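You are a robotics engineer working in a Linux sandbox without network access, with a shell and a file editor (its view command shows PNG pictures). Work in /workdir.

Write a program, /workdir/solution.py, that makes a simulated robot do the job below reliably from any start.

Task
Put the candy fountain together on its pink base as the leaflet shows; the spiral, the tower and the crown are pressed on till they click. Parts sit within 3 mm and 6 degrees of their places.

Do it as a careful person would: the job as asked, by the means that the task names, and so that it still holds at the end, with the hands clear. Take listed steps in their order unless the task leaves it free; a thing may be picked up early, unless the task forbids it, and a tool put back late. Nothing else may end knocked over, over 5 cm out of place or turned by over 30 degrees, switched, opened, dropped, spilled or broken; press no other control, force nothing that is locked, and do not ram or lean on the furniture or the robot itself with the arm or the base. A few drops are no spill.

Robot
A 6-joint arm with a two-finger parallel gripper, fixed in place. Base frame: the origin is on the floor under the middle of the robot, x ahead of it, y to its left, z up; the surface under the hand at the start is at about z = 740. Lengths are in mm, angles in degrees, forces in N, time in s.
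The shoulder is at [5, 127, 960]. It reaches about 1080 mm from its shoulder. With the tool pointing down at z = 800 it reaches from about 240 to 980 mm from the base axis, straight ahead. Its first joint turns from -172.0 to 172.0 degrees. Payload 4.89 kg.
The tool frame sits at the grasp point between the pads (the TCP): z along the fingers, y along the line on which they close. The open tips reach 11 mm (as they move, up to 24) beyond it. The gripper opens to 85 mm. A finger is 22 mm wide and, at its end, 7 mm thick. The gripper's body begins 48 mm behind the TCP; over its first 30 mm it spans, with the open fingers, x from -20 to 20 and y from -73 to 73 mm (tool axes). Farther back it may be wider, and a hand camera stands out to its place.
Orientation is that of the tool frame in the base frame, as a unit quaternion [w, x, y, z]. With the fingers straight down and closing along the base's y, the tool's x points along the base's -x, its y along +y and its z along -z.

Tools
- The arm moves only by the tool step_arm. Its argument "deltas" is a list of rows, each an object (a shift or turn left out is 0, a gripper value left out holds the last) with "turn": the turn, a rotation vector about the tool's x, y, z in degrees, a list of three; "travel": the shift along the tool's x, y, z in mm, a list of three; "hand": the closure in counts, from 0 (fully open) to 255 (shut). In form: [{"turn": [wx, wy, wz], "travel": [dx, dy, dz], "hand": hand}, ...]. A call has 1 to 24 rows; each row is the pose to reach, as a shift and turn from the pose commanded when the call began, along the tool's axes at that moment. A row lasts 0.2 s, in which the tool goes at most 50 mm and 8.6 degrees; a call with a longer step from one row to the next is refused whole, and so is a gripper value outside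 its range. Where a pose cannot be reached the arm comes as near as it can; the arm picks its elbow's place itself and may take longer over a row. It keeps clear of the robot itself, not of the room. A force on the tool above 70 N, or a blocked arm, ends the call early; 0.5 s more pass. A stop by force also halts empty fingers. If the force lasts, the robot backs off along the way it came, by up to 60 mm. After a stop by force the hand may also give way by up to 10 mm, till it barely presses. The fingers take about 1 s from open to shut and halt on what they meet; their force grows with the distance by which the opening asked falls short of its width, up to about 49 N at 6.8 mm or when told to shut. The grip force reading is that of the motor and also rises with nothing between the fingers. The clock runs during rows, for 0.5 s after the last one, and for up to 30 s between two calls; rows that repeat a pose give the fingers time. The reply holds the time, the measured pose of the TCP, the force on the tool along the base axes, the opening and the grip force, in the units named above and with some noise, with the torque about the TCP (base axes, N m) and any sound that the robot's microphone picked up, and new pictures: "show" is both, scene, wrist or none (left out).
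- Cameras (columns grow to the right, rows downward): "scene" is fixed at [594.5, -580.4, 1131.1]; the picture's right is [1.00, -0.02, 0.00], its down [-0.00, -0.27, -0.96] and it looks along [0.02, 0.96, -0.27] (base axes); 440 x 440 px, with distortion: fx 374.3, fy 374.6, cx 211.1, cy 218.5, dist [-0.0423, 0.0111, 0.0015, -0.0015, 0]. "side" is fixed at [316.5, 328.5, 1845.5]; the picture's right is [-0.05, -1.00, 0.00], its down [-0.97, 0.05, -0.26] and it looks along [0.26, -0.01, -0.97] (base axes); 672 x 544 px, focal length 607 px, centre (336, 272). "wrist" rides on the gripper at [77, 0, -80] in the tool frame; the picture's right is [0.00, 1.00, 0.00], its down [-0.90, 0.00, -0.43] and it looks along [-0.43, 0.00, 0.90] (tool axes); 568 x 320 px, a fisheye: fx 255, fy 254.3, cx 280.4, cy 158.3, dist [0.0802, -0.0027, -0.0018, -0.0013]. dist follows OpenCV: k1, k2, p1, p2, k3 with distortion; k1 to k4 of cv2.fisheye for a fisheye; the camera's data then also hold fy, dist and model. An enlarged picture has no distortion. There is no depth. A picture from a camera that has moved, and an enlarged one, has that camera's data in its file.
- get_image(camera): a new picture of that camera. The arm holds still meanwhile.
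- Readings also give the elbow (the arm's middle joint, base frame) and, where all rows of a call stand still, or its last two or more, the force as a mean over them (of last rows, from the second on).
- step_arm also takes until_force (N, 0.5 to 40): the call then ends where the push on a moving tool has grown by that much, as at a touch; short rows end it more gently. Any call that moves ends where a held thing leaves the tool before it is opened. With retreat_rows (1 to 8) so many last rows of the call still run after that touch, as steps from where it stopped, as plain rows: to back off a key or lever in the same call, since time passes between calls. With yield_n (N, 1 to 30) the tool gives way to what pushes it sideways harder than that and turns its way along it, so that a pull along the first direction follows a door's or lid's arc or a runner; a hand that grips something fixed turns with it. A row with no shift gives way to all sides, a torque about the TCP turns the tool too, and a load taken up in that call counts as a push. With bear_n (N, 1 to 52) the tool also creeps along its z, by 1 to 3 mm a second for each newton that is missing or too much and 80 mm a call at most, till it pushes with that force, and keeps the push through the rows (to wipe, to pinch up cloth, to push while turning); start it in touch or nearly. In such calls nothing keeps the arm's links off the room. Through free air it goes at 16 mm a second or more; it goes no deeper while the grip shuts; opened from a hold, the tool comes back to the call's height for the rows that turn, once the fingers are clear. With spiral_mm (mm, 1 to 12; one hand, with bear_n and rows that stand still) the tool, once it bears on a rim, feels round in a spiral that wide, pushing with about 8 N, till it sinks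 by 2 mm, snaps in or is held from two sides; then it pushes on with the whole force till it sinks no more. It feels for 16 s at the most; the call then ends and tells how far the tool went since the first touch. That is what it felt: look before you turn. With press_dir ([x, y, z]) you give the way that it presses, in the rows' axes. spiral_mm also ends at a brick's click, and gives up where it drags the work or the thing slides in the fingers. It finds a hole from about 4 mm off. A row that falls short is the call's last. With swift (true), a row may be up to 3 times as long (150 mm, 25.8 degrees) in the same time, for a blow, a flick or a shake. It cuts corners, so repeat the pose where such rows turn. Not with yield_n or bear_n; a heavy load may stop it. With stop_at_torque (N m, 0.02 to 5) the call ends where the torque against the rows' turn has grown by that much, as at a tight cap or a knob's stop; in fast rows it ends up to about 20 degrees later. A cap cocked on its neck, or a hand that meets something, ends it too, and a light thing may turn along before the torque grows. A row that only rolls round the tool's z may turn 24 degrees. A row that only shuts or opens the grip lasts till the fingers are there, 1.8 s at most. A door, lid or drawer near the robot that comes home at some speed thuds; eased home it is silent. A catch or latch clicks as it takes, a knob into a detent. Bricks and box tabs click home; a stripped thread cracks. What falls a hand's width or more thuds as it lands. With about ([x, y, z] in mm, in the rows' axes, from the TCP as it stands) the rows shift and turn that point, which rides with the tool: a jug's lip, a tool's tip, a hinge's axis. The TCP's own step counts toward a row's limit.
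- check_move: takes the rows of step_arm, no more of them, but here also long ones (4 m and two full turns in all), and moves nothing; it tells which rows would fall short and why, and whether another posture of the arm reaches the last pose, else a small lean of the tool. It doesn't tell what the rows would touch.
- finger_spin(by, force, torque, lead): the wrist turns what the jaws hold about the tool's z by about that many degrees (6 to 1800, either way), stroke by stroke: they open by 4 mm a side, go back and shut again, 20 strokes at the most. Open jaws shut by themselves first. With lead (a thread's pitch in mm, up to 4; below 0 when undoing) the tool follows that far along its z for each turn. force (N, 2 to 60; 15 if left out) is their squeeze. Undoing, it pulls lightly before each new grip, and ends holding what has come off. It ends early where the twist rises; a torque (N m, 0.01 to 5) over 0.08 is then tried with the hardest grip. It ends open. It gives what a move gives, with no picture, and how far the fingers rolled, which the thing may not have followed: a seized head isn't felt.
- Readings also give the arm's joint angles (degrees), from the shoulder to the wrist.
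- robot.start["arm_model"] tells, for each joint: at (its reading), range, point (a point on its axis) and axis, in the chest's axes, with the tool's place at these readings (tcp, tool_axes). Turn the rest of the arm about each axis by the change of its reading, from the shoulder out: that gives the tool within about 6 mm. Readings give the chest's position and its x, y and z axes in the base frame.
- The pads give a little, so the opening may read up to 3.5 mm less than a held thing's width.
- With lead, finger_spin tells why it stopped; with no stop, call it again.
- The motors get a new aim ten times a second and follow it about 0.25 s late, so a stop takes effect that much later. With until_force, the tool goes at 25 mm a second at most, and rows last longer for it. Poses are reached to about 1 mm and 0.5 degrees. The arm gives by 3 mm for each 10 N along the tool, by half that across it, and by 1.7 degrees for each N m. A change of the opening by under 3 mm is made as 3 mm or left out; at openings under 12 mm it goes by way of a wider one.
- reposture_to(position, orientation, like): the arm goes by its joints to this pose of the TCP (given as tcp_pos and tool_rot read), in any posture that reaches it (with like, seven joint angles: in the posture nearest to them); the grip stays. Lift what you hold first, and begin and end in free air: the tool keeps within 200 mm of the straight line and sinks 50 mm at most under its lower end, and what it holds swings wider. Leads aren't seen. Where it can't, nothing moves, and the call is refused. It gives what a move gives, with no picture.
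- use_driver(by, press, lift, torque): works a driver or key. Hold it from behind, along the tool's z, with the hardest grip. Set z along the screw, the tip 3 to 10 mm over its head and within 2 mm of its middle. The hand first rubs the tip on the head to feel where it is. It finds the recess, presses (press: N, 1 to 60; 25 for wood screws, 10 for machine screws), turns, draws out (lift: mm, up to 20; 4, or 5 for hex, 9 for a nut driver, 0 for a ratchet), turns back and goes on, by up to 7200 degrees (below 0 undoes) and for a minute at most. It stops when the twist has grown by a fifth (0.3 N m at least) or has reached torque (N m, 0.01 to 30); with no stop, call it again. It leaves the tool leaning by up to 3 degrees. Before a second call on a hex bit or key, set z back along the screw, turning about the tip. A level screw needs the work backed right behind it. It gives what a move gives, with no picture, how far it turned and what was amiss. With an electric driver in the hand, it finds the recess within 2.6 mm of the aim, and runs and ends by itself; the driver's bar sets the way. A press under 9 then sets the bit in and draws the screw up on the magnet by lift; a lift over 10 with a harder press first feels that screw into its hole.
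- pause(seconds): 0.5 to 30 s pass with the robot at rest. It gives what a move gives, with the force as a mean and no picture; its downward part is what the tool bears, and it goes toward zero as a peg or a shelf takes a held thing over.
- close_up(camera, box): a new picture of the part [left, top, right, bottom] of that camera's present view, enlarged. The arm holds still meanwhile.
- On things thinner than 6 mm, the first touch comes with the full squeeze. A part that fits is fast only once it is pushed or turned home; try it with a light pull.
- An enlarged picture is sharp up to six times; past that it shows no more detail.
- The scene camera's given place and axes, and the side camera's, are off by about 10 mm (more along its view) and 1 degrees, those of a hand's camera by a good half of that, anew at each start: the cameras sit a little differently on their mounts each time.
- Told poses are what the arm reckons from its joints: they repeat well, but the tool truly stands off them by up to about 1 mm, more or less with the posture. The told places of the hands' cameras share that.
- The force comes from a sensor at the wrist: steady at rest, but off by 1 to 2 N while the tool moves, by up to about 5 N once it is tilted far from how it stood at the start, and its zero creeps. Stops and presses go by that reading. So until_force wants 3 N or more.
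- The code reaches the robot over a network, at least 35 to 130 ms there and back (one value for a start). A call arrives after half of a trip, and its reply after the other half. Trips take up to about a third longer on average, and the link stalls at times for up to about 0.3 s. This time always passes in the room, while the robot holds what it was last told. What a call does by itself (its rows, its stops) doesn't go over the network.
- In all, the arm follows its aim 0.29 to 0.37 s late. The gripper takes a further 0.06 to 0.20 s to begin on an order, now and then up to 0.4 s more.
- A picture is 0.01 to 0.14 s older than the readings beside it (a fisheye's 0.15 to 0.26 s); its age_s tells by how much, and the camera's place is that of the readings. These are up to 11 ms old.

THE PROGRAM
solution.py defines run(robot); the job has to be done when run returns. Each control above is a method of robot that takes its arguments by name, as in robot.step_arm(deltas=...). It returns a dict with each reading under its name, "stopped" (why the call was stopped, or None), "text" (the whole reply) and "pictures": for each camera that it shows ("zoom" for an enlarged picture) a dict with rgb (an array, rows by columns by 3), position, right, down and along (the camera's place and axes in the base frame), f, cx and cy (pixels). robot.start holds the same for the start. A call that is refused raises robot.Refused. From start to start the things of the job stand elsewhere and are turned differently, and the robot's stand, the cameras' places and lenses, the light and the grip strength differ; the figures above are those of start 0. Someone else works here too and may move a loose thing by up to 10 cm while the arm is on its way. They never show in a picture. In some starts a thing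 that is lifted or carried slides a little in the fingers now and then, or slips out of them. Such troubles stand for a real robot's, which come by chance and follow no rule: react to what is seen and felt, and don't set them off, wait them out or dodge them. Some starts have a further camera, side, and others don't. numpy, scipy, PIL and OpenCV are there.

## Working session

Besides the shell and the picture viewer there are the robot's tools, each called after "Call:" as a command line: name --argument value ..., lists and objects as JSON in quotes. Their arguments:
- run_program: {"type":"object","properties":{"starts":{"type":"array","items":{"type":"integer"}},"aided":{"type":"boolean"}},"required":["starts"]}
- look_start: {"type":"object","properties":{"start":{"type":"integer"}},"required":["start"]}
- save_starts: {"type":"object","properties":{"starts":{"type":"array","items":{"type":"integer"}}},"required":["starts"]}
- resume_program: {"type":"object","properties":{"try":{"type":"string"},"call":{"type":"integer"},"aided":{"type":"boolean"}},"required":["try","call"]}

Start 0 reads:
time_s: 0.0
tcp_pos: [430.4, 307.1, 1060.6]
tool_rot: [-0.001, -0.001, 1.0, 0.0]
wrist_force: [0.0, 0.0, 0.0]
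ft_torque: [0.0, 0.0, 0.0]
opening: 85.3
grip_force: 0.1
joint angles: [23.4, -2.8, 0.0, 104.8, 102.0, 89.9, 23.3]
elbow: [38.0, -2.1, 1383.9]
chest position: [-0.2, 0.2, 960.1]
chest axes: [[1.0, 0.0004, 0.0], [-0.0004, 1.0, 0.0], [0.0, 0.0, 1.0]]
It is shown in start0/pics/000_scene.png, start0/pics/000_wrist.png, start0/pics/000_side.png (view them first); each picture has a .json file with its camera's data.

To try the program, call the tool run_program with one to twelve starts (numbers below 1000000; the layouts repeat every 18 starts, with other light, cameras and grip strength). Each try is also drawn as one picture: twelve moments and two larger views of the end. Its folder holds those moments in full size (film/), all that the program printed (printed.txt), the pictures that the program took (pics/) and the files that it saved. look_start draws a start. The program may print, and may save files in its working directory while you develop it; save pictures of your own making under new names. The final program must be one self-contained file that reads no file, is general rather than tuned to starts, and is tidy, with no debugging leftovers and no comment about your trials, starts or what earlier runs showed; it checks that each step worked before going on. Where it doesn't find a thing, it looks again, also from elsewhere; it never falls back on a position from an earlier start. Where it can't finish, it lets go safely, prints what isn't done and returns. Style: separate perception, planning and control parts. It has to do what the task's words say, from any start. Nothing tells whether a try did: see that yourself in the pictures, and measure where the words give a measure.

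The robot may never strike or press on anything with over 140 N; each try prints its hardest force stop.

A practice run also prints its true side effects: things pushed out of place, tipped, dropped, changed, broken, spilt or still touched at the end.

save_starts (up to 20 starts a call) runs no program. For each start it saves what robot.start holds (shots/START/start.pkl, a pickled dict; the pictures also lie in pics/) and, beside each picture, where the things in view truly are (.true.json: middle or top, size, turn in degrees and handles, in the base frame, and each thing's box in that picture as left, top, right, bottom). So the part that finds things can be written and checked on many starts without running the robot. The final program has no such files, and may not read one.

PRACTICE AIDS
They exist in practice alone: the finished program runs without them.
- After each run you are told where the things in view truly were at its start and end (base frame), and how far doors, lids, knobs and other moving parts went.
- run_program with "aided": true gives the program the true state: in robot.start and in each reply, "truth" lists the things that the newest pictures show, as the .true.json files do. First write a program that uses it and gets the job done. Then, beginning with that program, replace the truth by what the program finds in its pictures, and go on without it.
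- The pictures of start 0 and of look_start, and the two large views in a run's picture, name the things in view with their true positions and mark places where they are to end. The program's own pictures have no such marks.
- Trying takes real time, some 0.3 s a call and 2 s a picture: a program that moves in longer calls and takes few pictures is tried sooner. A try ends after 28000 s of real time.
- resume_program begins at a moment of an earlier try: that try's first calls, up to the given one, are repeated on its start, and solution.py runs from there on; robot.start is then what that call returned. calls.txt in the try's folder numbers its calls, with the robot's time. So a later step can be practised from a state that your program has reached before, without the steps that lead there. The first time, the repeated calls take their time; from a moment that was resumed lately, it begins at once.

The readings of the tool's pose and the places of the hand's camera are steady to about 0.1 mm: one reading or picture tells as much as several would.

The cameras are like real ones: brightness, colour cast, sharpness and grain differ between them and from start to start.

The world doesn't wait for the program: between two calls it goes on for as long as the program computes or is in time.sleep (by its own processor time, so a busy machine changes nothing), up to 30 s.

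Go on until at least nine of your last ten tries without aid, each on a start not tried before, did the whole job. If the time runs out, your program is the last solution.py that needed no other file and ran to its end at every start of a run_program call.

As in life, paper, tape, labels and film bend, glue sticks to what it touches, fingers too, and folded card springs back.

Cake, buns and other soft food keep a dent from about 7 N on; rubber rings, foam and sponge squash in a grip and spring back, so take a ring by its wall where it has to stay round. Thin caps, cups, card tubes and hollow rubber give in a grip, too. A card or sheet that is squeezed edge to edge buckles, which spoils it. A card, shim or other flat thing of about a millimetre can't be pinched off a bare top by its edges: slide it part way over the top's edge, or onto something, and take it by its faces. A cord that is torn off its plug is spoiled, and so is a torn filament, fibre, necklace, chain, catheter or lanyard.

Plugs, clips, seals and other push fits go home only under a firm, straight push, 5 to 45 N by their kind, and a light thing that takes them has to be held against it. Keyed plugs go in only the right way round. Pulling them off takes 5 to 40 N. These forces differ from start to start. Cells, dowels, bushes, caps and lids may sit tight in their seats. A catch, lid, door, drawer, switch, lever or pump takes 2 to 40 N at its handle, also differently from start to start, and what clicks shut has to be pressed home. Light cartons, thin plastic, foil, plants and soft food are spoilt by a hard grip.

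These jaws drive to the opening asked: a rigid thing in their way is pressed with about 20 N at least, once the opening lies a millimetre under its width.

```bash
cd /workdir; ls -laR . | head -50; cat start0/pics/*.json; nproc; python3 -V; python3 -c "import cv2, scipy, numpy; print(cv2.__version__, scipy.__version__, numpy.__version__)"; pip list 2>/dev/null
```

```text
.:
total 16
drwxr-xr-x  4 agent agent 4096 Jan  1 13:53 .
drwxr-xr-x 22 root  root  4096 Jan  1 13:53 ..
drwxr-xr-x  2 agent agent 4096 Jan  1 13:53 pics
drwxr-xr-x  3 agent agent 4096 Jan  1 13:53 start0

./pics:
total 8
drwxr-xr-x 2 agent agent 4096 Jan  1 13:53 .
drwxr-xr-x 4 agent agent 4096 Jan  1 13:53 ..

./start0:
total 12
drwxr-xr-x 3 agent agent 4096 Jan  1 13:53 .
drwxr-xr-x 4 agent agent 4096 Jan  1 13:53 ..
drwxr-xr-x 2 agent agent 4096 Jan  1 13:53 pics

./start0/pics:
total 1000
drwxr-xr-x 2 agent agent   4096 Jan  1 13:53 .
drwxr-xr-x 3 agent agent   4096 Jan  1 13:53 ..
-rw-r--r-- 1 agent agent    276 Jan  1  1970 000_scene.json
-rw-r--r-- 1 agent agent 243529 Jan  1  1970 000_scene.png
-rw-r--r-- 1 agent agent    197 Jan  1  1970 000_side.json
-rw-r--r-- 1 agent agent 510221 Jan  1  1970 000_side.png
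-rw-r--r-- 1 agent agent    269 Jan  1  1970 000_wrist.json
-rw-r--r-- 1 agent agent 242951 Jan  1  1970 000_wrist.png
{"position": [594.5, -580.4, 1131.1], "right": [0.9999, -0.0171, 0.0], "down": [-0.0046, -0.2717, -0.9624], "along": [0.0164, 0.9622, -0.2718], "f": 374.3, "cx": 211.1, "cy": 218.5, "fy": 374.6, "dist": [-0.0423, 0.0111, 0.0015, -0.0015, 0], "model": "radial", "age_s": 0.117}{"position": [316.5, 328.5, 1845.5], "right": [-0.0484, -0.9988, 0.0], "down": [-0.9654, 0.0468, -0.2564], "along": [0.2561, -0.0124, -0.9666], "f": 606.7, "cx": 336.0, "cy": 272.0, "age_s": 0.105}{"position": [354.0, 306.5, 1140.7], "right": [-0.0028, 1.0, 0.0011], "down": [0.903, 0.0021, 0.4296], "along": [0.4296, 0.0023, -0.903], "f": 255.0, "cx": 280.4, "cy": 158.3, "fy": 254.3, "dist": [0.0802, -0.0027, -0.0018, -0.0013], "model": "fisheye", "age_s": 0.169}2
Python 3.13.15
4.12.0 1.16.1 2.3.5
```

View /workdir/start0/pics/000_scene.png

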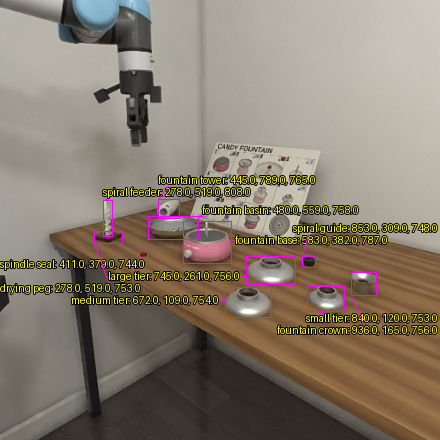

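View /workdir/start0/pics/000_wrist.png

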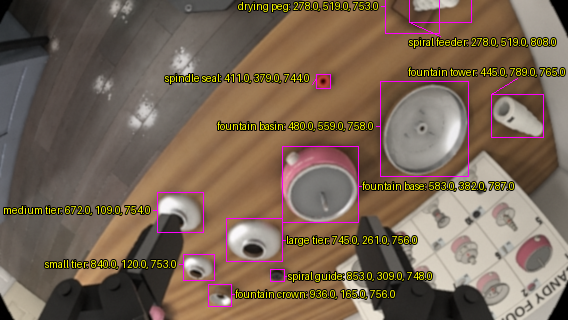

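View /workdir/start0/pics/000_side.png

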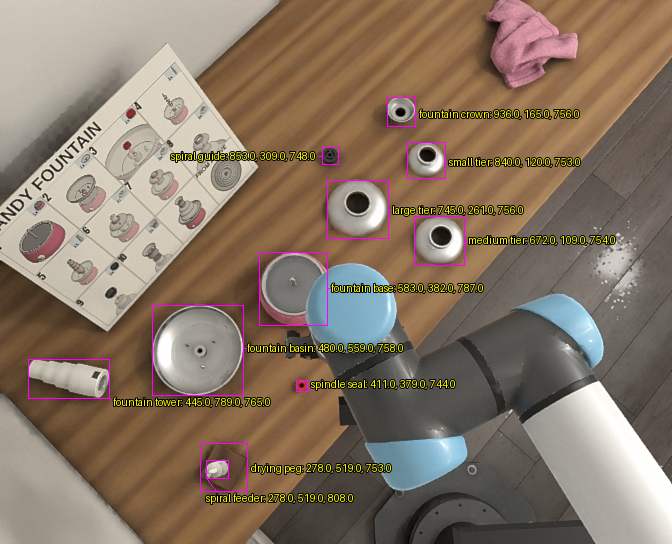

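Call:
save_starts --starts '[0,1,2,3,4,5,6,7,8,9,10,11,12,13,14,15,16,17]'

```text
shots/0: start.pkl, pics/000_scene.true.json, pics/000_wrist.true.json, pics/000_side.true.json
shots/1: start.pkl, pics/000_scene.true.json, pics/000_wrist.true.json, pics/000_side.true.json
shots/2: start.pkl, pics/000_scene.true.json, pics/000_wrist.true.json, pics/000_side.true.json
shots/3: start.pkl, pics/000_scene.true.json, pics/000_wrist.true.json, pics/000_side.true.json
shots/4: start.pkl, pics/000_scene.true.json, pics/000_wrist.true.json, pics/000_side.true.json
shots/5: start.pkl, pics/000_scene.true.json, pics/000_wrist.true.json, pics/000_side.true.json
shots/6: start.pkl, pics/000_scene.true.json, pics/000_wrist.true.json, pics/000_side.true.json
shots/7: start.pkl, pics/000_scene.true.json, pics/000_wrist.true.json, pics/000_side.true.json
shots/8: start.pkl, pics/000_scene.true.json, pics/000_wrist.true.json, pics/000_side.true.json
shots/9: start.pkl, pics/000_scene.true.json, pics/000_wrist.true.json, pics/000_side.true.json
shots/10: start.pkl, pics/000_scene.true.json, pics/000_wrist.true.json, pics/000_side.true.json
shots/11: start.pkl, pics/000_scene.true.json, pics/000_wrist.true.json, pics/000_side.true.json
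shots/12: start.pkl, pics/000_scene.true.json, pics/000_wrist.true.json, pics/000_side.true.json
shots/13: start.pkl, pics/000_scene.true.json, pics/000_wrist.true.json, pics/000_side.true.json
shots/14: start.pkl, pics/000_scene.true.json, pics/000_wrist.true.json, pics/000_side.true.json
shots/15: start.pkl, pics/000_scene.true.json, pics/000_wrist.true.json, pics/000_side.true.json
shots/16: start.pkl, pics/000_scene.true.json, pics/000_wrist.true.json, pics/000_side.true.json
shots/17: start.pkl, pics/000_scene.true.json, pics/000_wrist.true.json, pics/000_side.true.json
```

```bash
cd /workdir; ls shots/0 shots/0/pics; cat shots/0/pics/000_side.true.json; echo; python3 -c "
import pickle
s=pickle.load(open('shots/0/start.pkl','rb'))
for k,v in s.items():
    if k=='pictures':
        for c,p in v.items(): print(c,{a:(b if a!='rgb' else b.shape) for a,b in p.items()})
    else: print(k,v)
"
```

```text
shots/0:
pics
start.pkl

shots/0/pics:
000_scene.json
000_scene.png
000_scene.true.json
000_side.json
000_side.png
000_side.true.json
000_wrist.json
000_wrist.png
000_wrist.true.json
{"time_s": 0.0, "things": [{"name": "fountain base", "centre": [583.0, 382.0, 787.0], "size": [134.0, 142.0, 95.0], "yaw": -45.0, "tilt": 0, "foot_top_z": [740.0, 835.0], "box": [259, 252, 327, 325]}, {"name": "fountain basin", "centre": [480.0, 559.0, 758.0], "size": [156.0, 156.0, 36.0], "yaw": 36.0, "tilt": 0, "foot_top_z": [740.0, 776.0], "box": [152, 305, 243, 395]}, {"name": "spindle seal", "centre": [411.0, 379.0, 744.0], "size": [20.0, 20.0, 9.0], "yaw": 42.0, "tilt": 0, "foot_top_z": [740.0, 749.0], "box": [296, 380, 307, 391]}, {"name": "large tier", "centre": [745.0, 261.0, 756.0], "size": [121.0, 121.0, 32.0], "yaw": -36.0, "tilt": 0, "foot_top_z": [740.0, 772.0], "box": [327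, 180, 388, 238]}, {"name": "medium tier", "centre": [672.0, 109.0, 754.0], "size": [99.0, 99.0, 29.0], "yaw": -77.0, "tilt": 0, "foot_top_z": [740.0, 769.0], "box": [414, 216, 464, 265]}, {"name": "small tier", "centre": [840.0, 120.0, 753.0], "size": [77.0, 77.0, 26.0], "yaw": 133.0, "tilt": 0, "foot_top_z": [740.0, 766.0], "box": [407, 142, 445, 178]}, {"name": "spiral guide", "centre": [853.0, 309.0, 748.0], "size": [32.0, 32.0, 16.0], "yaw": -9.0, "tilt": 0, "foot_top_z": [740.0, 756.0], "box": [322, 147, 338, 164]}, {"name": "spiral feeder", "centre": [278.0, 519.0, 808.0], "size": [24.0, 24.0, 112.0], "yaw": -27.0, "tilt": 0, "foot_top_z": [752.0, 864.0], "box": [206, 460, 228, 478]}, {"name": "fountain tower", "centre": [445.0, 789.0, 765.0], "size": [50.0, 50.0, 128.0], "yaw": 75.0, "tilt": 90, "foot_top_z": [740.0, 790.0], "box": [28, 359, 109, 398]}, {"name": "fountain crown", "centre": [936.0, 165.0, 756.0], "size": [54.0, 54.0, 32.0], "yaw": -4.0, "tilt": 0, "foot_top_z": [740.0, 772.0], "box": [387, 97, 415, 126]}, {"name": "drying peg", "centre": [278.0, 519.0, 753.0], "size": [60.0, 60.0, 26.0], "yaw": -27.0, "tilt": 0, "foot_top_z": [740.0, 766.0], "box": [200, 443, 247, 491]}]}
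stopped None
text time_s: 0.0
tcp_pos: [430.4, 307.1, 1060.6]
tool_rot: [-0.001, -0.001, 1.0, 0.0]
wrist_force: [0.0, 0.0, 0.0]
ft_torque: [0.0, 0.0, 0.0]
opening: 85.3
grip_force: 0.1
joint angles: [23.4, -2.8, 0.0, 104.8, 102.0, 89.9, 23.3]
elbow: [38.0, -2.1, 1383.9]
chest position: [-0.2, 0.2, 960.1]
chest axes: [[1.0, 0.0004, 0.0], [-0.0004, 1.0, 0.0], [0.0, 0.0, 1.0]]
time_s 0.0
tcp_pos [430.4, 307.1, 1060.6]
tool_rot [-0.001, -0.001, 1.0, 0.0]
wrist_force [0.0, 0.0, 0.0]
ft_torque [0.0, 0.0, 0.0]
opening 85.3
grip_force 0.1
joint angles [23.4, -2.8, 0.0, 104.8, 102.0, 89.9, 23.3]
elbow [38.0, -2.1, 1383.9]
chest position [-0.2, 0.2, 960.1]
chest axes [[1.0, 0.0004, 0.0], [-0.0004, 1.0, 0.0], [0.0, 0.0, 1.0]]
scene {'position': array([ 594.5, -580.4, 1131.1]), 'right': array([ 0.9999, -0.0171,  0.    ]), 'down': array([-0.0046, -0.2717, -0.9624]), 'along': array([ 0.0164,  0.9622, -0.2718]), 'f': 374.3, 'cx': 211.1, 'cy': 218.5, 'fy': 374.6, 'dist': array([-0.0423,  0.0111,  0.0015, -0.0015,  0.    ]), 'model': 'radial', 'age_s': 0.117, 'rgb': (440, 440, 3)}
wrist {'position': array([ 354. ,  306.5, 1140.7]), 'right': array([-0.0028,  1.    ,  0.0011]), 'down': array([0.903 , 0.0021, 0.4296]), 'along': array([ 0.4296,  0.0023, -0.903 ]), 'f': 255.0, 'cx': 280.4, 'cy': 158.3, 'fy': 254.3, 'dist': array([ 0.0802, -0.0027, -0.0018, -0.0013]), 'model': 'fisheye', 'age_s': 0.169, 'rgb': (320, 568, 3)}
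side {'position': array([ 316.5,  328.5, 1845.5]), 'right': array([-0.0484, -0.9988,  0.    ]), 'down': array([-0.9654,  0.0468, -0.2564]), 'along': array([ 0.2561, -0.0124, -0.9666]), 'f': 606.7, 'cx': 336.0, 'cy': 272.0, 'age_s': 0.105, 'rgb': (544, 672, 3)}
arm_model {'at': [23.43, -2.83, 0.0, 104.85, 101.98, 89.95, 23.35], 'range': [[-170.0, 170.0], [-95.0, 112.0], [0.0, 0.0], [2.0, 164.0], [-66.0, 273.0], [-170.0, 170.0], [-175.0, 175.0]], 'point': [[60.0, 0.0, 0.0], [5.1, 126.6, 0.0], [5.1, 126.6, 0.0], [38.0, -1.9, 424.5], [389.8, 150.5, 342.8], [339.3, 267.1, 342.8], [430.9, 306.9, 242.8]], 'axis': [[0.0, 0.0, 1.0], [-0.3976, 0.9175, 0.0], [0.0, 0.0, 0.0], [-0.3976, 0.9175, 0.0], [0.3976, -0.9175, 0.0], [-0.9175, -0.3976, 0.0007], [-0.001, 0.0005, -1.0]], 'slides': [False, False, False, False, False, False, False], 'tcp': [430.8, 307.0, 100.7], 'tool_axes': [[-1.0, -0.0014, 0.001], [-0.0014, 1.0, 0.0005], [-0.001, 0.0005, -1.0]]}
```

```bash
cd /workdir; python3 -c "
import pickle, json, glob
import numpy as np, cv2
for i in range(18):
    s=pickle.load(open(f'shots/{i}/start.pkl','rb'))
    print('---',i, s['tcp_pos'], s['tool_rot'], s['joint angles'], s['chest position'], list(s['pictures']))
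    for c in ['scene','side']:
        p=s['pictures'][c]; print('  ',c,p['position'],p['along'],p['f'],p['rgb'].shape)
    T={}
    for f in glob.glob(f'shots/{i}/pics/*.true.json'):
        for t in json.load(open(f))['things']: T[t['name']]=t
    for n in sorted(T):
        t=T[n]; print('     ',n,t['centre'],t['size'],t['yaw'],t['tilt'], round(np.hypot(*t['centre'][:2])))
ims=[[],[],[]]
for i in range(18):
    s=pickle.load(open(f'shots/{i}/start.pkl','rb'))
    for k,c in enumerate(['scene','side','wrist']):
        im=s['pictures'][c]['rgb'][:,:,::-1].copy()
        cv2.putText(im,str(i),(5,25),0,0.9,(0,0,255),2)
        ims[k].append(im)
import os
os.makedirs('view',exist_ok=True)
for k,c in enumerate(['scene','side','wrist']):
    L=ims[k]
    H=max(x.shape[0] for x in L);W=max(x.shape[1] for x in L)
    L=[cv2.copyMakeBorder(x,0,H-x.shape[0],0,W-x.shape[1],0) for x in L]
    for h in range(2):
        cv2.imwrite(f'view/{c}_{h}.png',np.vstack([np.hstack(L[h*9+r*3:h*9+r*3+3]) for r in range(3)]))
"
```

```text
--- 0 [430.4, 307.1, 1060.6] [-0.001, -0.001, 1.0, 0.0] [23.4, -2.8, 0.0, 104.8, 102.0, 89.9, 23.3] [-0.2, 0.2, 960.1] ['scene', 'wrist', 'side']
   scene [ 594.5 -580.4 1131.1] [ 0.0164  0.9622 -0.2718] 374.3 (440, 440, 3)
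   side [ 316.5  328.5 1845.5] [ 0.2561 -0.0124 -0.9666] 606.7 (544, 672, 3)
      drying peg [278.0, 519.0, 753.0] [60.0, 60.0, 26.0] -27.0 0 589
      fountain base [583.0, 382.0, 787.0] [134.0, 142.0, 95.0] -45.0 0 697
      fountain basin [480.0, 559.0, 758.0] [156.0, 156.0, 36.0] 36.0 0 737
      fountain crown [936.0, 165.0, 756.0] [54.0, 54.0, 32.0] -4.0 0 950
      fountain tower [445.0, 789.0, 765.0] [50.0, 50.0, 128.0] 75.0 90 906
      large tier [745.0, 261.0, 756.0] [121.0, 121.0, 32.0] -36.0 0 789
      medium tier [672.0, 109.0, 754.0] [99.0, 99.0, 29.0] -77.0 0 681
      small tier [840.0, 120.0, 753.0] [77.0, 77.0, 26.0] 133.0 0 849
      spindle seal [411.0, 379.0, 744.0] [20.0, 20.0, 9.0] 42.0 0 559
      spiral feeder [278.0, 519.0, 808.0] [24.0, 24.0, 112.0] -27.0 0 589
      spiral guide [853.0, 309.0, 748.0] [32.0, 32.0, 16.0] -9.0 0 907
--- 1 [505.9, 78.5, 1079.2] [0.0, -0.001, 1.0, 0.0] [-7.3, -7.4, 0.0, 106.2, 98.8, 90.0, -7.3] [-0.2, -0.1, 960.0] ['scene', 'wrist', 'side']
   scene [ 924.3 -272.  1278.7] [-0.3772  0.7786 -0.5015] 402.5 (440, 440, 3)
   side [ 553.   507.8 1807. ] [-0.0088 -0.1326 -0.9911] 578.1 (544, 672, 3)
      fountain base [601.0, 565.0, 787.0] [134.0, 142.0, 95.0] 60.0 0 825
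      fountain basin [457.0, 689.0, 758.0] [156.0, 156.0, 36.0] -51.0 0 827
      fountain crown [818.0, 181.0, 756.0] [54.0, 54.0, 32.0] 63.0 0 838
      fountain tower [371.0, 521.0, 765.0] [50.0, 50.0, 128.0] 170.0 90 640
      large tier [750.0, 462.0, 756.0] [121.0, 121.0, 32.0] -45.0 0 881
      medium tier [489.0, 439.0, 754.0] [99.0, 99.0, 29.0] 128.0 0 657
      small tier [701.0, 346.0, 753.0] [77.0, 77.0, 26.0] 45.0 0 782
      spindle seal [363.0, 591.0, 744.0] [20.0, 20.0, 9.0] -167.0 0 694
      spiral feeder [287.0, 748.0, 808.0] [24.0, 24.0, 112.0] -46.0 0 801
      spiral guide [638.0, 267.0, 748.0] [32.0, 32.0, 16.0] -9.0 0 692
--- 2 [183.4, 442.3, 1046.1] [0.0, 0.0, 1.0, 0.0] [57.5, -5.6, 0.0, 109.6, 104.0, 90.0, 57.5] [0.1, 0.0, 960.0] ['scene', 'wrist', 'side']
   scene [ 738.1 -797.5 1260.8] [-0.1237  0.9518 -0.2807] 512.0 (440, 440, 3)
   side [ 395.8  523.  1899.7] [ 0.0832 -0.0689 -0.9941] 574.2 (544, 672, 3)
      drying peg [245.0, 740.0, 753.0] [60.0, 60.0, 26.0] -38.0 0 780
      fountain base [560.0, 558.0, 787.0] [134.0, 142.0, 95.0] -134.0 0 791
      fountain basin [414.0, 706.0, 758.0] [156.0, 156.0, 36.0] -44.0 0 818
      fountain crown [580.0, 319.0, 756.0] [54.0, 54.0, 32.0] -93.0 0 662
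      fountain tower [419.0, 902.0, 765.0] [50.0, 50.0, 128.0] 144.0 90 995
      large tier [892.0, 363.0, 756.0] [121.0, 121.0, 32.0] 148.0 0 963
      medium tier [482.0, 398.0, 754.0] [99.0, 99.0, 29.0] 147.0 0 625
      small tier [658.0, 239.0, 753.0] [77.0, 77.0, 26.0] -136.0 0 700
      spindle seal [327.0, 580.0, 744.0] [20.0, 20.0, 9.0] -34.0 0 666
      spiral feeder [245.0, 740.0, 808.0] [24.0, 24.0, 112.0] -38.0 0 780
      spiral guide [752.0, 441.0, 748.0] [32.0, 32.0, 16.0] -23.0 0 872
--- 3 [524.4, 199.0, 1042.4] [0.0, 0.0, 1.0, -0.001] [7.9, 1.1, 0.0, 103.8, 104.9, 90.1, 7.9] [-0.1, 0.1, 960.1] ['scene', 'wrist', 'side']
   scene [ 577.8 -719.4 1351.9] [-0.047   0.9199 -0.3893] 557.1 (440, 440, 3)
   side [ 221.2  506.6 1751.4] [ 0.2848 -0.1099 -0.9523] 603.4 (544, 672, 3)
      fountain base [572.0, 509.0, 787.0] [134.0, 142.0, 95.0] -47.0 0 766
      fountain basin [343.0, 561.0, 758.0] [156.0, 156.0, 36.0] -50.0 0 658
      fountain crown [834.0, 316.0, 756.0] [54.0, 54.0, 32.0] -27.0 0 892
      fountain tower [446.0, 788.0, 765.0] [50.0, 50.0, 128.0] -154.0 90 905
      large tier [703.0, 387.0, 756.0] [121.0, 121.0, 32.0] -44.0 0 802
      medium tier [592.0, 287.0, 754.0] [99.0, 99.0, 29.0] -74.0 0 658
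      small tier [781.0, 237.0, 753.0] [77.0, 77.0, 26.0] -49.0 0 816
      spindle seal [410.0, 401.0, 744.0] [20.0, 20.0, 9.0] 57.0 0 573
      spiral feeder [311.0, 752.0, 808.0] [24.0, 24.0, 112.0] -44.0 0 814
      spiral guide [648.0, 163.0, 748.0] [32.0, 32.0, 16.0] 167.0 0 668
--- 4 [597.0, 84.4, 1058.2] [0.0, 0.0, 1.0, 0.0] [-5.4, 5.9, 0.0, 96.2, 102.1, 90.0, -5.4] [-0.1, -0.0, 960.2] ['scene', 'wrist', 'side']
   scene [ 944.9 -295.8 1280.2] [-0.4738  0.7436 -0.4718] 428.8 (440, 440, 3)
   side [ 384.6  302.9 1864.5] [ 0.091   0.0894 -0.9918] 628.3 (544, 672, 3)
      fountain base [442.0, 395.0, 787.0] [134.0, 142.0, 95.0] -165.0 0 593
      fountain basin [385.0, 605.0, 758.0] [156.0, 156.0, 36.0] -45.0 0 717
      fountain crown [621.0, 526.0, 756.0] [54.0, 54.0, 32.0] -28.0 0 814
      fountain tower [278.0, 788.0, 765.0] [50.0, 50.0, 128.0] -107.0 90 836
      large tier [757.0, 381.0, 756.0] [121.0, 121.0, 32.0] -66.0 0 847
      medium tier [560.0, 267.0, 754.0] [99.0, 99.0, 29.0] -140.0 0 620
      small tier [852.0, 280.0, 753.0] [77.0, 77.0, 26.0] 137.0 0 897
      spindle seal [555.0, 676.0, 744.0] [20.0, 20.0, 9.0] -149.0 0 875
      spiral feeder [222.0, 644.0, 808.0] [24.0, 24.0, 112.0] -67.0 0 681
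      spiral guide [640.0, 192.0, 748.0] [32.0, 32.0, 16.0] -106.0 0 668
--- 5 [559.3, 38.4, 1047.8] [0.0, 0.0, 1.0, 0.0] [-11.1, 0.3, 0.0, 103.8, 104.1, 90.0, -11.1] [0.1, 0.1, 960.1] ['scene', 'wrist', 'side']
   scene [ 926.6 -690.  1398.2] [-0.255   0.8733 -0.4151] 517.1 (440, 440, 3)
   side [ 379.3  144.3 1798.3] [ 0.229   0.2761 -0.9334] 629.6 (544, 672, 3)
      fountain base [585.0, 429.0, 787.0] [134.0, 142.0, 95.0] -64.0 0 725
      fountain basin [458.0, 796.0, 758.0] [156.0, 156.0, 36.0] -135.0 0 918
      fountain crown [971.0, 414.0, 756.0] [54.0, 54.0, 32.0] 59.0 0 1056
      fountain tower [462.0, 598.0, 765.0] [50.0, 50.0, 128.0] 44.0 90 756
      large tier [748.0, 343.0, 756.0] [121.0, 121.0, 32.0] 145.0 0 823
      medium tier [654.0, 223.0, 754.0] [99.0, 99.0, 29.0] -117.0 0 691
      small tier [688.0, 593.0, 753.0] [77.0, 77.0, 26.0] 50.0 0 908
      spindle seal [403.0, 474.0, 744.0] [20.0, 20.0, 9.0] -52.0 0 622
      spiral feeder [364.0, 650.0, 808.0] [24.0, 24.0, 112.0] -22.0 0 745
      spiral guide [890.0, 256.0, 748.0] [32.0, 32.0, 16.0] 124.0 0 926
--- 6 [361.5, 312.1, 1028.6] [0.0, 0.0, 1.0, 0.0] [28.0, -8.6, 0.0, 114.8, 106.2, 90.0, 28.0] [-0.1, 0.0, 960.0] ['scene', 'wrist', 'side']
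   scene [ 822.5 -499.6 1134.6] [-0.1541  0.9289 -0.3367] 463.3 (440, 440, 3)
   side [ 283.3  245.7 1738.7] [ 0.3896  0.103  -0.9152] 639.3 (544, 672, 3)
      drying peg [390.0, 655.0, 753.0] [60.0, 60.0, 26.0] -6.0 0 762
      fountain base [700.0, 407.0, 787.0] [134.0, 142.0, 95.0] -135.0 0 810
      fountain basin [466.0, 454.0, 758.0] [156.0, 156.0, 36.0] -165.0 0 651
      fountain crown [576.0, 269.0, 756.0] [54.0, 54.0, 32.0] 34.0 0 636
      fountain tower [641.0, 561.0, 765.0] [50.0, 50.0, 128.0] -111.0 90 852
      large tier [877.0, 303.0, 756.0] [121.0, 121.0, 32.0] -110.0 0 928
      medium tier [706.0, 180.0, 754.0] [99.0, 99.0, 29.0] -31.0 0 729
      small tier [806.0, 18.0, 753.0] [77.0, 77.0, 26.0] 158.0 0 806
      spindle seal [747.0, 502.0, 744.0] [20.0, 20.0, 9.0] 8.0 0 900
      spiral feeder [390.0, 655.0, 808.0] [24.0, 24.0, 112.0] -6.0 0 762
      spiral guide [953.0, 183.0, 748.0] [32.0, 32.0, 16.0] 167.0 0 970
--- 7 [220.4, 413.1, 1041.4] [-0.001, 0.0, 1.0, 0.0] [51.1, -7.7, 0.0, 112.1, 104.4, 89.9, 51.1] [-0.0, 0.1, 960.0] ['scene', 'wrist', 'side']
   scene [ 1266.3 -1506.5  1727.9] [-0.3305  0.862  -0.3844] 579.0 (440, 440, 3)
   side [ 265.6  346.5 1823.4] [ 0.2923  0.0259 -0.956 ] 636.4 (544, 672, 3)
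      drying peg [231.0, 611.0, 753.0] [60.0, 60.0, 26.0] -75.0 0 653
      fountain base [356.0, 479.0, 787.0] [134.0, 142.0, 95.0] 46.0 0 597
      fountain basin [474.0, 615.0, 758.0] [156.0, 156.0, 36.0] 135.0 0 776
      fountain crown [907.0, 208.0, 756.0] [54.0, 54.0, 32.0] -90.0 0 931
      fountain tower [400.0, 770.0, 765.0] [50.0, 50.0, 128.0] 119.0 90 868
      large tier [620.0, 469.0, 756.0] [121.0, 121.0, 32.0] -94.0 0 777
      medium tier [725.0, 278.0, 754.0] [99.0, 99.0, 29.0] 172.0 0 776
      small tier [814.0, 382.0, 753.0] [77.0, 77.0, 26.0] 62.0 0 899
      spindle seal [491.0, 394.0, 744.0] [20.0, 20.0, 9.0] 131.0 0 630
      spiral feeder [231.0, 611.0, 808.0] [24.0, 24.0, 112.0] -75.0 0 653
      spiral guide [790.0, 181.0, 748.0] [32.0, 32.0, 16.0] 116.0 0 810
--- 8 [501.9, 185.0, 1105.8] [0.002, -0.001, 1.0, 0.0] [6.5, -4.2, 0.0, 99.5, 95.5, 90.0, 6.4] [-0.0, 0.2, 960.1] ['scene', 'wrist', 'side']
   scene [1254.1 -567.3 1281.7] [-0.5558  0.7644 -0.3267] 579.0 (440, 440, 3)
   side [ 474.   281.7 1852.5] [ 0.1504  0.2182 -0.9642] 747.3 (544, 672, 3)
      fountain base [592.0, 537.0, 787.0] [134.0, 142.0, 95.0] -137.0 0 799
      fountain basin [458.0, 674.0, 758.0] [156.0, 156.0, 36.0] -61.0 0 815
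      fountain crown [895.0, 270.0, 756.0] [54.0, 54.0, 32.0] 107.0 0 935
      fountain tower [469.0, 909.0, 765.0] [50.0, 50.0, 128.0] 53.0 90 1023
      large tier [755.0, 476.0, 756.0] [121.0, 121.0, 32.0] -42.0 0 893
      medium tier [668.0, 358.0, 754.0] [99.0, 99.0, 29.0] 70.0 0 758
      small tier [790.0, 235.0, 753.0] [77.0, 77.0, 26.0] -147.0 0 824
      spindle seal [646.0, 680.0, 744.0] [20.0, 20.0, 9.0] -146.0 0 938
      spiral feeder [302.0, 611.0, 808.0] [24.0, 24.0, 112.0] -33.0 0 682
      spiral guide [537.0, 327.0, 748.0] [32.0, 32.0, 16.0] -121.0 0 629
--- 9 [114.5, 460.4, 1063.6] [0.001, 0.0, 1.0, 0.0] [66.5, -5.5, 0.0, 106.9, 101.4, 90.0, 66.5] [-0.0, 0.1, 960.1] ['scene', 'wrist', 'side']
   scene [  951.1 -1689.7  1718.3] [-0.202   0.9004 -0.3854] 579.0 (440, 440, 3)
   side [ 456.4  392.1 1853. ] [ 0.081  -0.0287 -0.9963] 552.8 (544, 672, 3)
      drying peg [299.0, 609.0, 753.0] [60.0, 60.0, 26.0] -39.0 0 678
      fountain base [589.0, 372.0, 787.0] [134.0, 142.0, 95.0] -43.0 0 697
      fountain basin [429.0, 497.0, 758.0] [156.0, 156.0, 36.0] 45.0 0 657
      fountain crown [697.0, 28.0, 756.0] [54.0, 54.0, 32.0] -55.0 0 698
      fountain tower [399.0, 699.0, 765.0] [50.0, 50.0, 128.0] 143.0 90 805
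      large tier [737.0, 289.0, 756.0] [121.0, 121.0, 32.0] -132.0 0 792
      medium tier [613.0, 173.0, 754.0] [99.0, 99.0, 29.0] 167.0 0 637
      small tier [860.0, 119.0, 753.0] [77.0, 77.0, 26.0] -20.0 0 868
      spindle seal [238.0, 511.0, 744.0] [20.0, 20.0, 9.0] 171.0 0 564
      spiral feeder [299.0, 609.0, 808.0] [24.0, 24.0, 112.0] -39.0 0 678
      spiral guide [729.0, 129.0, 748.0] [32.0, 32.0, 16.0] 110.0 0 740
--- 10 [354.4, 313.3, 1017.3] [0.0, 0.0, 1.0, 0.0] [28.6, -8.7, 0.0, 116.7, 107.9, 90.0, 28.6] [0.0, 0.0, 960.0] ['scene', 'wrist', 'side']
   scene [ 625.2 -909.1 1110.7] [-0.0979  0.9773 -0.188 ] 579.0 (440, 440, 3)
   side [ 200.7  309.3 1790.5] [ 0.2466 -0.0117 -0.9691] 593.5 (544, 672, 3)
      drying peg [268.0, 459.0, 753.0] [60.0, 60.0, 26.0] -32.0 0 532
      fountain base [487.0, 451.0, 787.0] [134.0, 142.0, 95.0] -135.0 0 664
      fountain basin [343.0, 312.0, 758.0] [156.0, 156.0, 36.0] -152.0 0 464
      fountain crown [670.0, -5.0, 756.0] [54.0, 54.0, 32.0] 130.0 0 670
      fountain tower [444.0, 749.0, 765.0] [50.0, 50.0, 128.0] -142.0 90 871
      large tier [648.0, 300.0, 756.0] [121.0, 121.0, 32.0] 58.0 0 714
      medium tier [712.0, 147.0, 754.0] [99.0, 99.0, 29.0] 66.0 0 727
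      small tier [479.0, 202.0, 753.0] [77.0, 77.0, 26.0] 95.0 0 520
      spindle seal [298.0, 635.0, 744.0] [20.0, 20.0, 9.0] 145.0 0 701
      spiral feeder [268.0, 459.0, 808.0] [24.0, 24.0, 112.0] -32.0 0 532
      spiral guide [611.0, 97.0, 748.0] [32.0, 32.0, 16.0] 54.0 0 619
--- 11 [590.5, 201.7, 1081.1] [0.001, 0.0, 1.0, 0.0] [7.2, 8.6, 0.0, 89.8, 98.5, 90.0, 7.2] [-0.1, 0.1, 960.1] ['scene', 'wrist', 'side']
   scene [ 547.5 -418.7 1270.7] [-0.0413  0.8889 -0.4561] 360.3 (440, 440, 3)
   side [ 358.3  388.7 1846. ] [ 0.0807  0.0647 -0.9946] 540.9 (544, 672, 3)
      fountain base [574.0, 507.0, 787.0] [134.0, 142.0, 95.0] -47.0 0 766
      fountain basin [380.0, 584.0, 758.0] [156.0, 156.0, 36.0] -165.0 0 697
      fountain crown [876.0, 295.0, 756.0] [54.0, 54.0, 32.0] -56.0 0 924
      fountain tower [315.0, 861.0, 765.0] [50.0, 50.0, 128.0] 39.0 90 917
      large tier [791.0, 431.0, 756.0] [121.0, 121.0, 32.0] -29.0 0 901
      medium tier [649.0, 358.0, 754.0] [99.0, 99.0, 29.0] -36.0 0 741
      small tier [803.0, 152.0, 753.0] [77.0, 77.0, 26.0] -155.0 0 817
      spindle seal [229.0, 641.0, 744.0] [20.0, 20.0, 9.0] 126.0 0 681
      spiral feeder [311.0, 743.0, 808.0] [24.0, 24.0, 112.0] -44.0 0 805
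      spiral guide [486.0, 401.0, 748.0] [32.0, 32.0, 16.0] 58.0 0 630
--- 12 [406.1, 378.8, 1083.7] [0.0, 0.0, 1.0, 0.0] [32.5, 1.0, 0.0, 97.7, 98.7, 90.0, 32.4] [-0.1, 0.1, 960.0] ['scene', 'wrist', 'side']
   scene [ 388.7 -511.4 1132. ] [ 0.2423  0.9308 -0.2738] 428.0 (440, 440, 3)
   side [ 448.2  209.7 1779. ] [ 0.1038  0.1228 -0.987 ] 596.3 (544, 672, 3)
      drying peg [389.0, 674.0, 753.0] [60.0, 60.0, 26.0] -26.0 0 778
      fountain base [589.0, 385.0, 787.0] [134.0, 142.0, 95.0] -149.0 0 704
      fountain basin [481.0, 570.0, 758.0] [156.0, 156.0, 36.0] -40.0 0 746
      fountain crown [860.0, 172.0, 756.0] [54.0, 54.0, 32.0] 129.0 0 877
      fountain tower [323.0, 449.0, 765.0] [50.0, 50.0, 128.0] 111.0 90 553
      large tier [764.0, 290.0, 756.0] [121.0, 121.0, 32.0] -53.0 0 817
      medium tier [654.0, 212.0, 754.0] [99.0, 99.0, 29.0] -44.0 0 688
      small tier [795.0, 86.0, 753.0] [77.0, 77.0, 26.0] 160.0 0 800
      spindle seal [520.0, 252.0, 744.0] [20.0, 20.0, 9.0] -53.0 0 578
      spiral feeder [389.0, 674.0, 808.0] [24.0, 24.0, 112.0] -26.0 0 778
      spiral guide [699.0, 112.0, 748.0] [32.0, 32.0, 16.0] -122.0 0 708
--- 13 [119.5, -547.6, 1106.8] [0.0, 0.0, 1.0, 0.0] [-97.9, 5.9, 0.0, 89.0, 95.0, 90.0, -97.8] [0.0, 0.0, 960.0] ['scene', 'wrist', 'side']
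   scene [-785.  -689.8 1461.3] [ 0.8553  0.1933 -0.4808] 579.0 (440, 440, 3)
   side [ 287.6 -208.2 1875.1] [ 0.139  -0.143  -0.9799] 578.8 (544, 672, 3)
      fountain base [397.0, -468.0, 787.0] [134.0, 142.0, 95.0] 135.0 0 614
      fountain basin [577.0, -356.0, 758.0] [156.0, 156.0, 36.0] -146.0 0 678
      fountain crown [274.0, -761.0, 756.0] [54.0, 54.0, 32.0] -63.0 0 809
      fountain tower [872.0, -370.0, 765.0] [50.0, 50.0, 128.0] -149.0 90 947
      large tier [346.0, -630.0, 756.0] [121.0, 121.0, 32.0] -132.0 0 719
      medium tier [195.0, -512.0, 754.0] [99.0, 99.0, 29.0] -9.0 0 548
      small tier [166.0, -724.0, 753.0] [77.0, 77.0, 26.0] -69.0 0 743
      spindle seal [470.0, -538.0, 744.0] [20.0, 20.0, 9.0] 24.0 0 714
      spiral feeder [463.0, -223.0, 808.0] [24.0, 24.0, 112.0] -161.0 0 514
      spiral guide [302.0, -340.0, 748.0] [32.0, 32.0, 16.0] 68.0 0 455
--- 14 [613.1, 88.6, 1097.9] [0.001, 0.001, 1.0, 0.0] [-4.8, 7.3, 0.0, 88.8, 96.2, 90.0, -4.7] [0.1, -0.1, 960.0] ['scene', 'wrist', 'side']
   scene [ 323.6 -768.1 1278.2] [ 0.5326  0.6898 -0.4903] 395.7 (440, 440, 3)
   side [ 506.6  -12.5 1778.8] [ 0.2981 -0.1373 -0.9446] 581.4 (544, 672, 3)
      fountain base [790.0, -169.0, 787.0] [134.0, 142.0, 95.0] 0.0 0 808
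      fountain basin [1072.0, 217.0, 758.0] [156.0, 156.0, 36.0] 169.0 0 1094
      fountain crown [964.0, -435.0, 756.0] [54.0, 54.0, 32.0] 144.0 0 1058
      fountain tower [867.0, -1.0, 765.0] [50.0, 50.0, 128.0] 110.0 90 867
      large tier [954.0, -206.0, 756.0] [121.0, 121.0, 32.0] -114.0 0 976
      medium tier [743.0, -419.0, 754.0] [99.0, 99.0, 29.0] -21.0 0 853
      small tier [864.0, -382.0, 753.0] [77.0, 77.0, 26.0] -94.0 0 945
      spindle seal [778.0, 0.0, 744.0] [20.0, 20.0, 9.0] -173.0 0 778
      spiral feeder [831.0, 272.0, 808.0] [24.0, 24.0, 112.0] -83.0 0 874
      spiral guide [682.0, -210.0, 748.0] [32.0, 32.0, 16.0] -39.0 0 714
--- 15 [232.6, 369.2, 1009.2] [0.0, 0.0, 1.0, 0.001] [45.7, -11.8, 0.0, 120.4, 108.6, 89.9, 45.7] [-0.2, 0.1, 960.1] ['scene', 'wrist', 'side']
   scene [ 857.3 -464.2 1179. ] [-0.3076  0.8741 -0.376 ] 416.1 (440, 440, 3)
   side [ 437.9  142.6 1794.3] [ 0.0898  0.161  -0.9828] 526.6 (544, 672, 3)
      drying peg [249.0, 589.0, 753.0] [60.0, 60.0, 26.0] -42.0 0 639
      fountain base [552.0, 423.0, 787.0] [134.0, 142.0, 95.0] -50.0 0 695
      fountain basin [450.0, 602.0, 758.0] [156.0, 156.0, 36.0] -51.0 0 752
      fountain crown [885.0, 312.0, 756.0] [54.0, 54.0, 32.0] 87.0 0 938
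      fountain tower [345.0, 389.0, 765.0] [50.0, 50.0, 128.0] -178.0 90 520
      large tier [669.0, 298.0, 756.0] [121.0, 121.0, 32.0] -20.0 0 732
      medium tier [742.0, 51.0, 754.0] [99.0, 99.0, 29.0] -58.0 0 744
      small tier [511.0, 236.0, 753.0] [77.0, 77.0, 26.0] -75.0 0 563
      spindle seal [445.0, 361.0, 744.0] [20.0, 20.0, 9.0] 141.0 0 573
      spiral feeder [249.0, 589.0, 808.0] [24.0, 24.0, 112.0] -42.0 0 639
      spiral guide [812.0, 200.0, 748.0] [32.0, 32.0, 16.0] -77.0 0 836
--- 16 [559.3, 55.6, 1051.0] [0.001, -0.001, 1.0, -0.002] [-9.0, 0.4, 0.0, 103.2, 103.7, 90.2, -9.1] [0.0, 0.0, 960.0] ['scene', 'wrist', 'side']
   scene [ 450.8 -379.1 1187.1] [ 0.1541  0.93   -0.3337] 487.5 (440, 440, 3)
   side [ 221.8  439.7 1775.6] [ 0.2954 -0.0349 -0.9547] 633.0 (544, 672, 3)
      fountain base [588.0, 618.0, 787.0] [134.0, 142.0, 95.0] -21.0 0 853
      fountain basin [397.0, 696.0, 758.0] [156.0, 156.0, 36.0] -47.0 0 801
      fountain crown [515.0, 346.0, 756.0] [54.0, 54.0, 32.0] -98.0 0 620
      fountain tower [325.0, 563.0, 765.0] [50.0, 50.0, 128.0] -54.0 90 650
      large tier [728.0, 481.0, 756.0] [121.0, 121.0, 32.0] -55.0 0 873
      medium tier [611.0, 398.0, 754.0] [99.0, 99.0, 29.0] -46.0 0 729
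      small tier [774.0, 274.0, 753.0] [77.0, 77.0, 26.0] 82.0 0 821
      spindle seal [528.0, 491.0, 744.0] [20.0, 20.0, 9.0] -42.0 0 721
      spiral feeder [249.0, 778.0, 808.0] [24.0, 24.0, 112.0] -53.0 0 817
      spiral guide [584.0, 250.0, 748.0] [32.0, 32.0, 16.0] -124.0 0 635
--- 17 [95.8, 491.7, 1021.8] [0.0, 0.0, 1.0, 0.0] [70.0, 0.2, 0.0, 107.8, 108.0, 90.0, 70.0] [-0.0, 0.2, 959.8] ['scene', 'wrist', 'side']
   scene [1030.2 -318.  1107. ] [-0.4503  0.8539 -0.261 ] 411.0 (440, 440, 3)
   side [ 224.   451.5 1785.6] [ 0.4301  0.0105 -0.9027] 678.7 (544, 672, 3)
      fountain base [630.0, 530.0, 787.0] [134.0, 142.0, 95.0] -41.0 0 823
      fountain basin [522.0, 663.0, 758.0] [156.0, 156.0, 36.0] -47.0 0 844
      fountain crown [742.0, 213.0, 756.0] [54.0, 54.0, 32.0] 89.0 0 772
      fountain tower [487.0, 858.0, 765.0] [50.0, 50.0, 128.0] -162.0 90 987
      large tier [820.0, 446.0, 756.0] [121.0, 121.0, 32.0] -24.0 0 933
      medium tier [669.0, 318.0, 754.0] [99.0, 99.0, 29.0] -50.0 0 741
      small tier [924.0, 341.0, 753.0] [77.0, 77.0, 26.0] 7.0 0 985
      spindle seal [733.0, 582.0, 744.0] [20.0, 20.0, 9.0] 59.0 0 936
      spiral feeder [401.0, 767.0, 808.0] [24.0, 24.0, 112.0] -33.0 0 865
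      spiral guide [510.0, 431.0, 748.0] [32.0, 32.0, 16.0] -10.0 0 668
```

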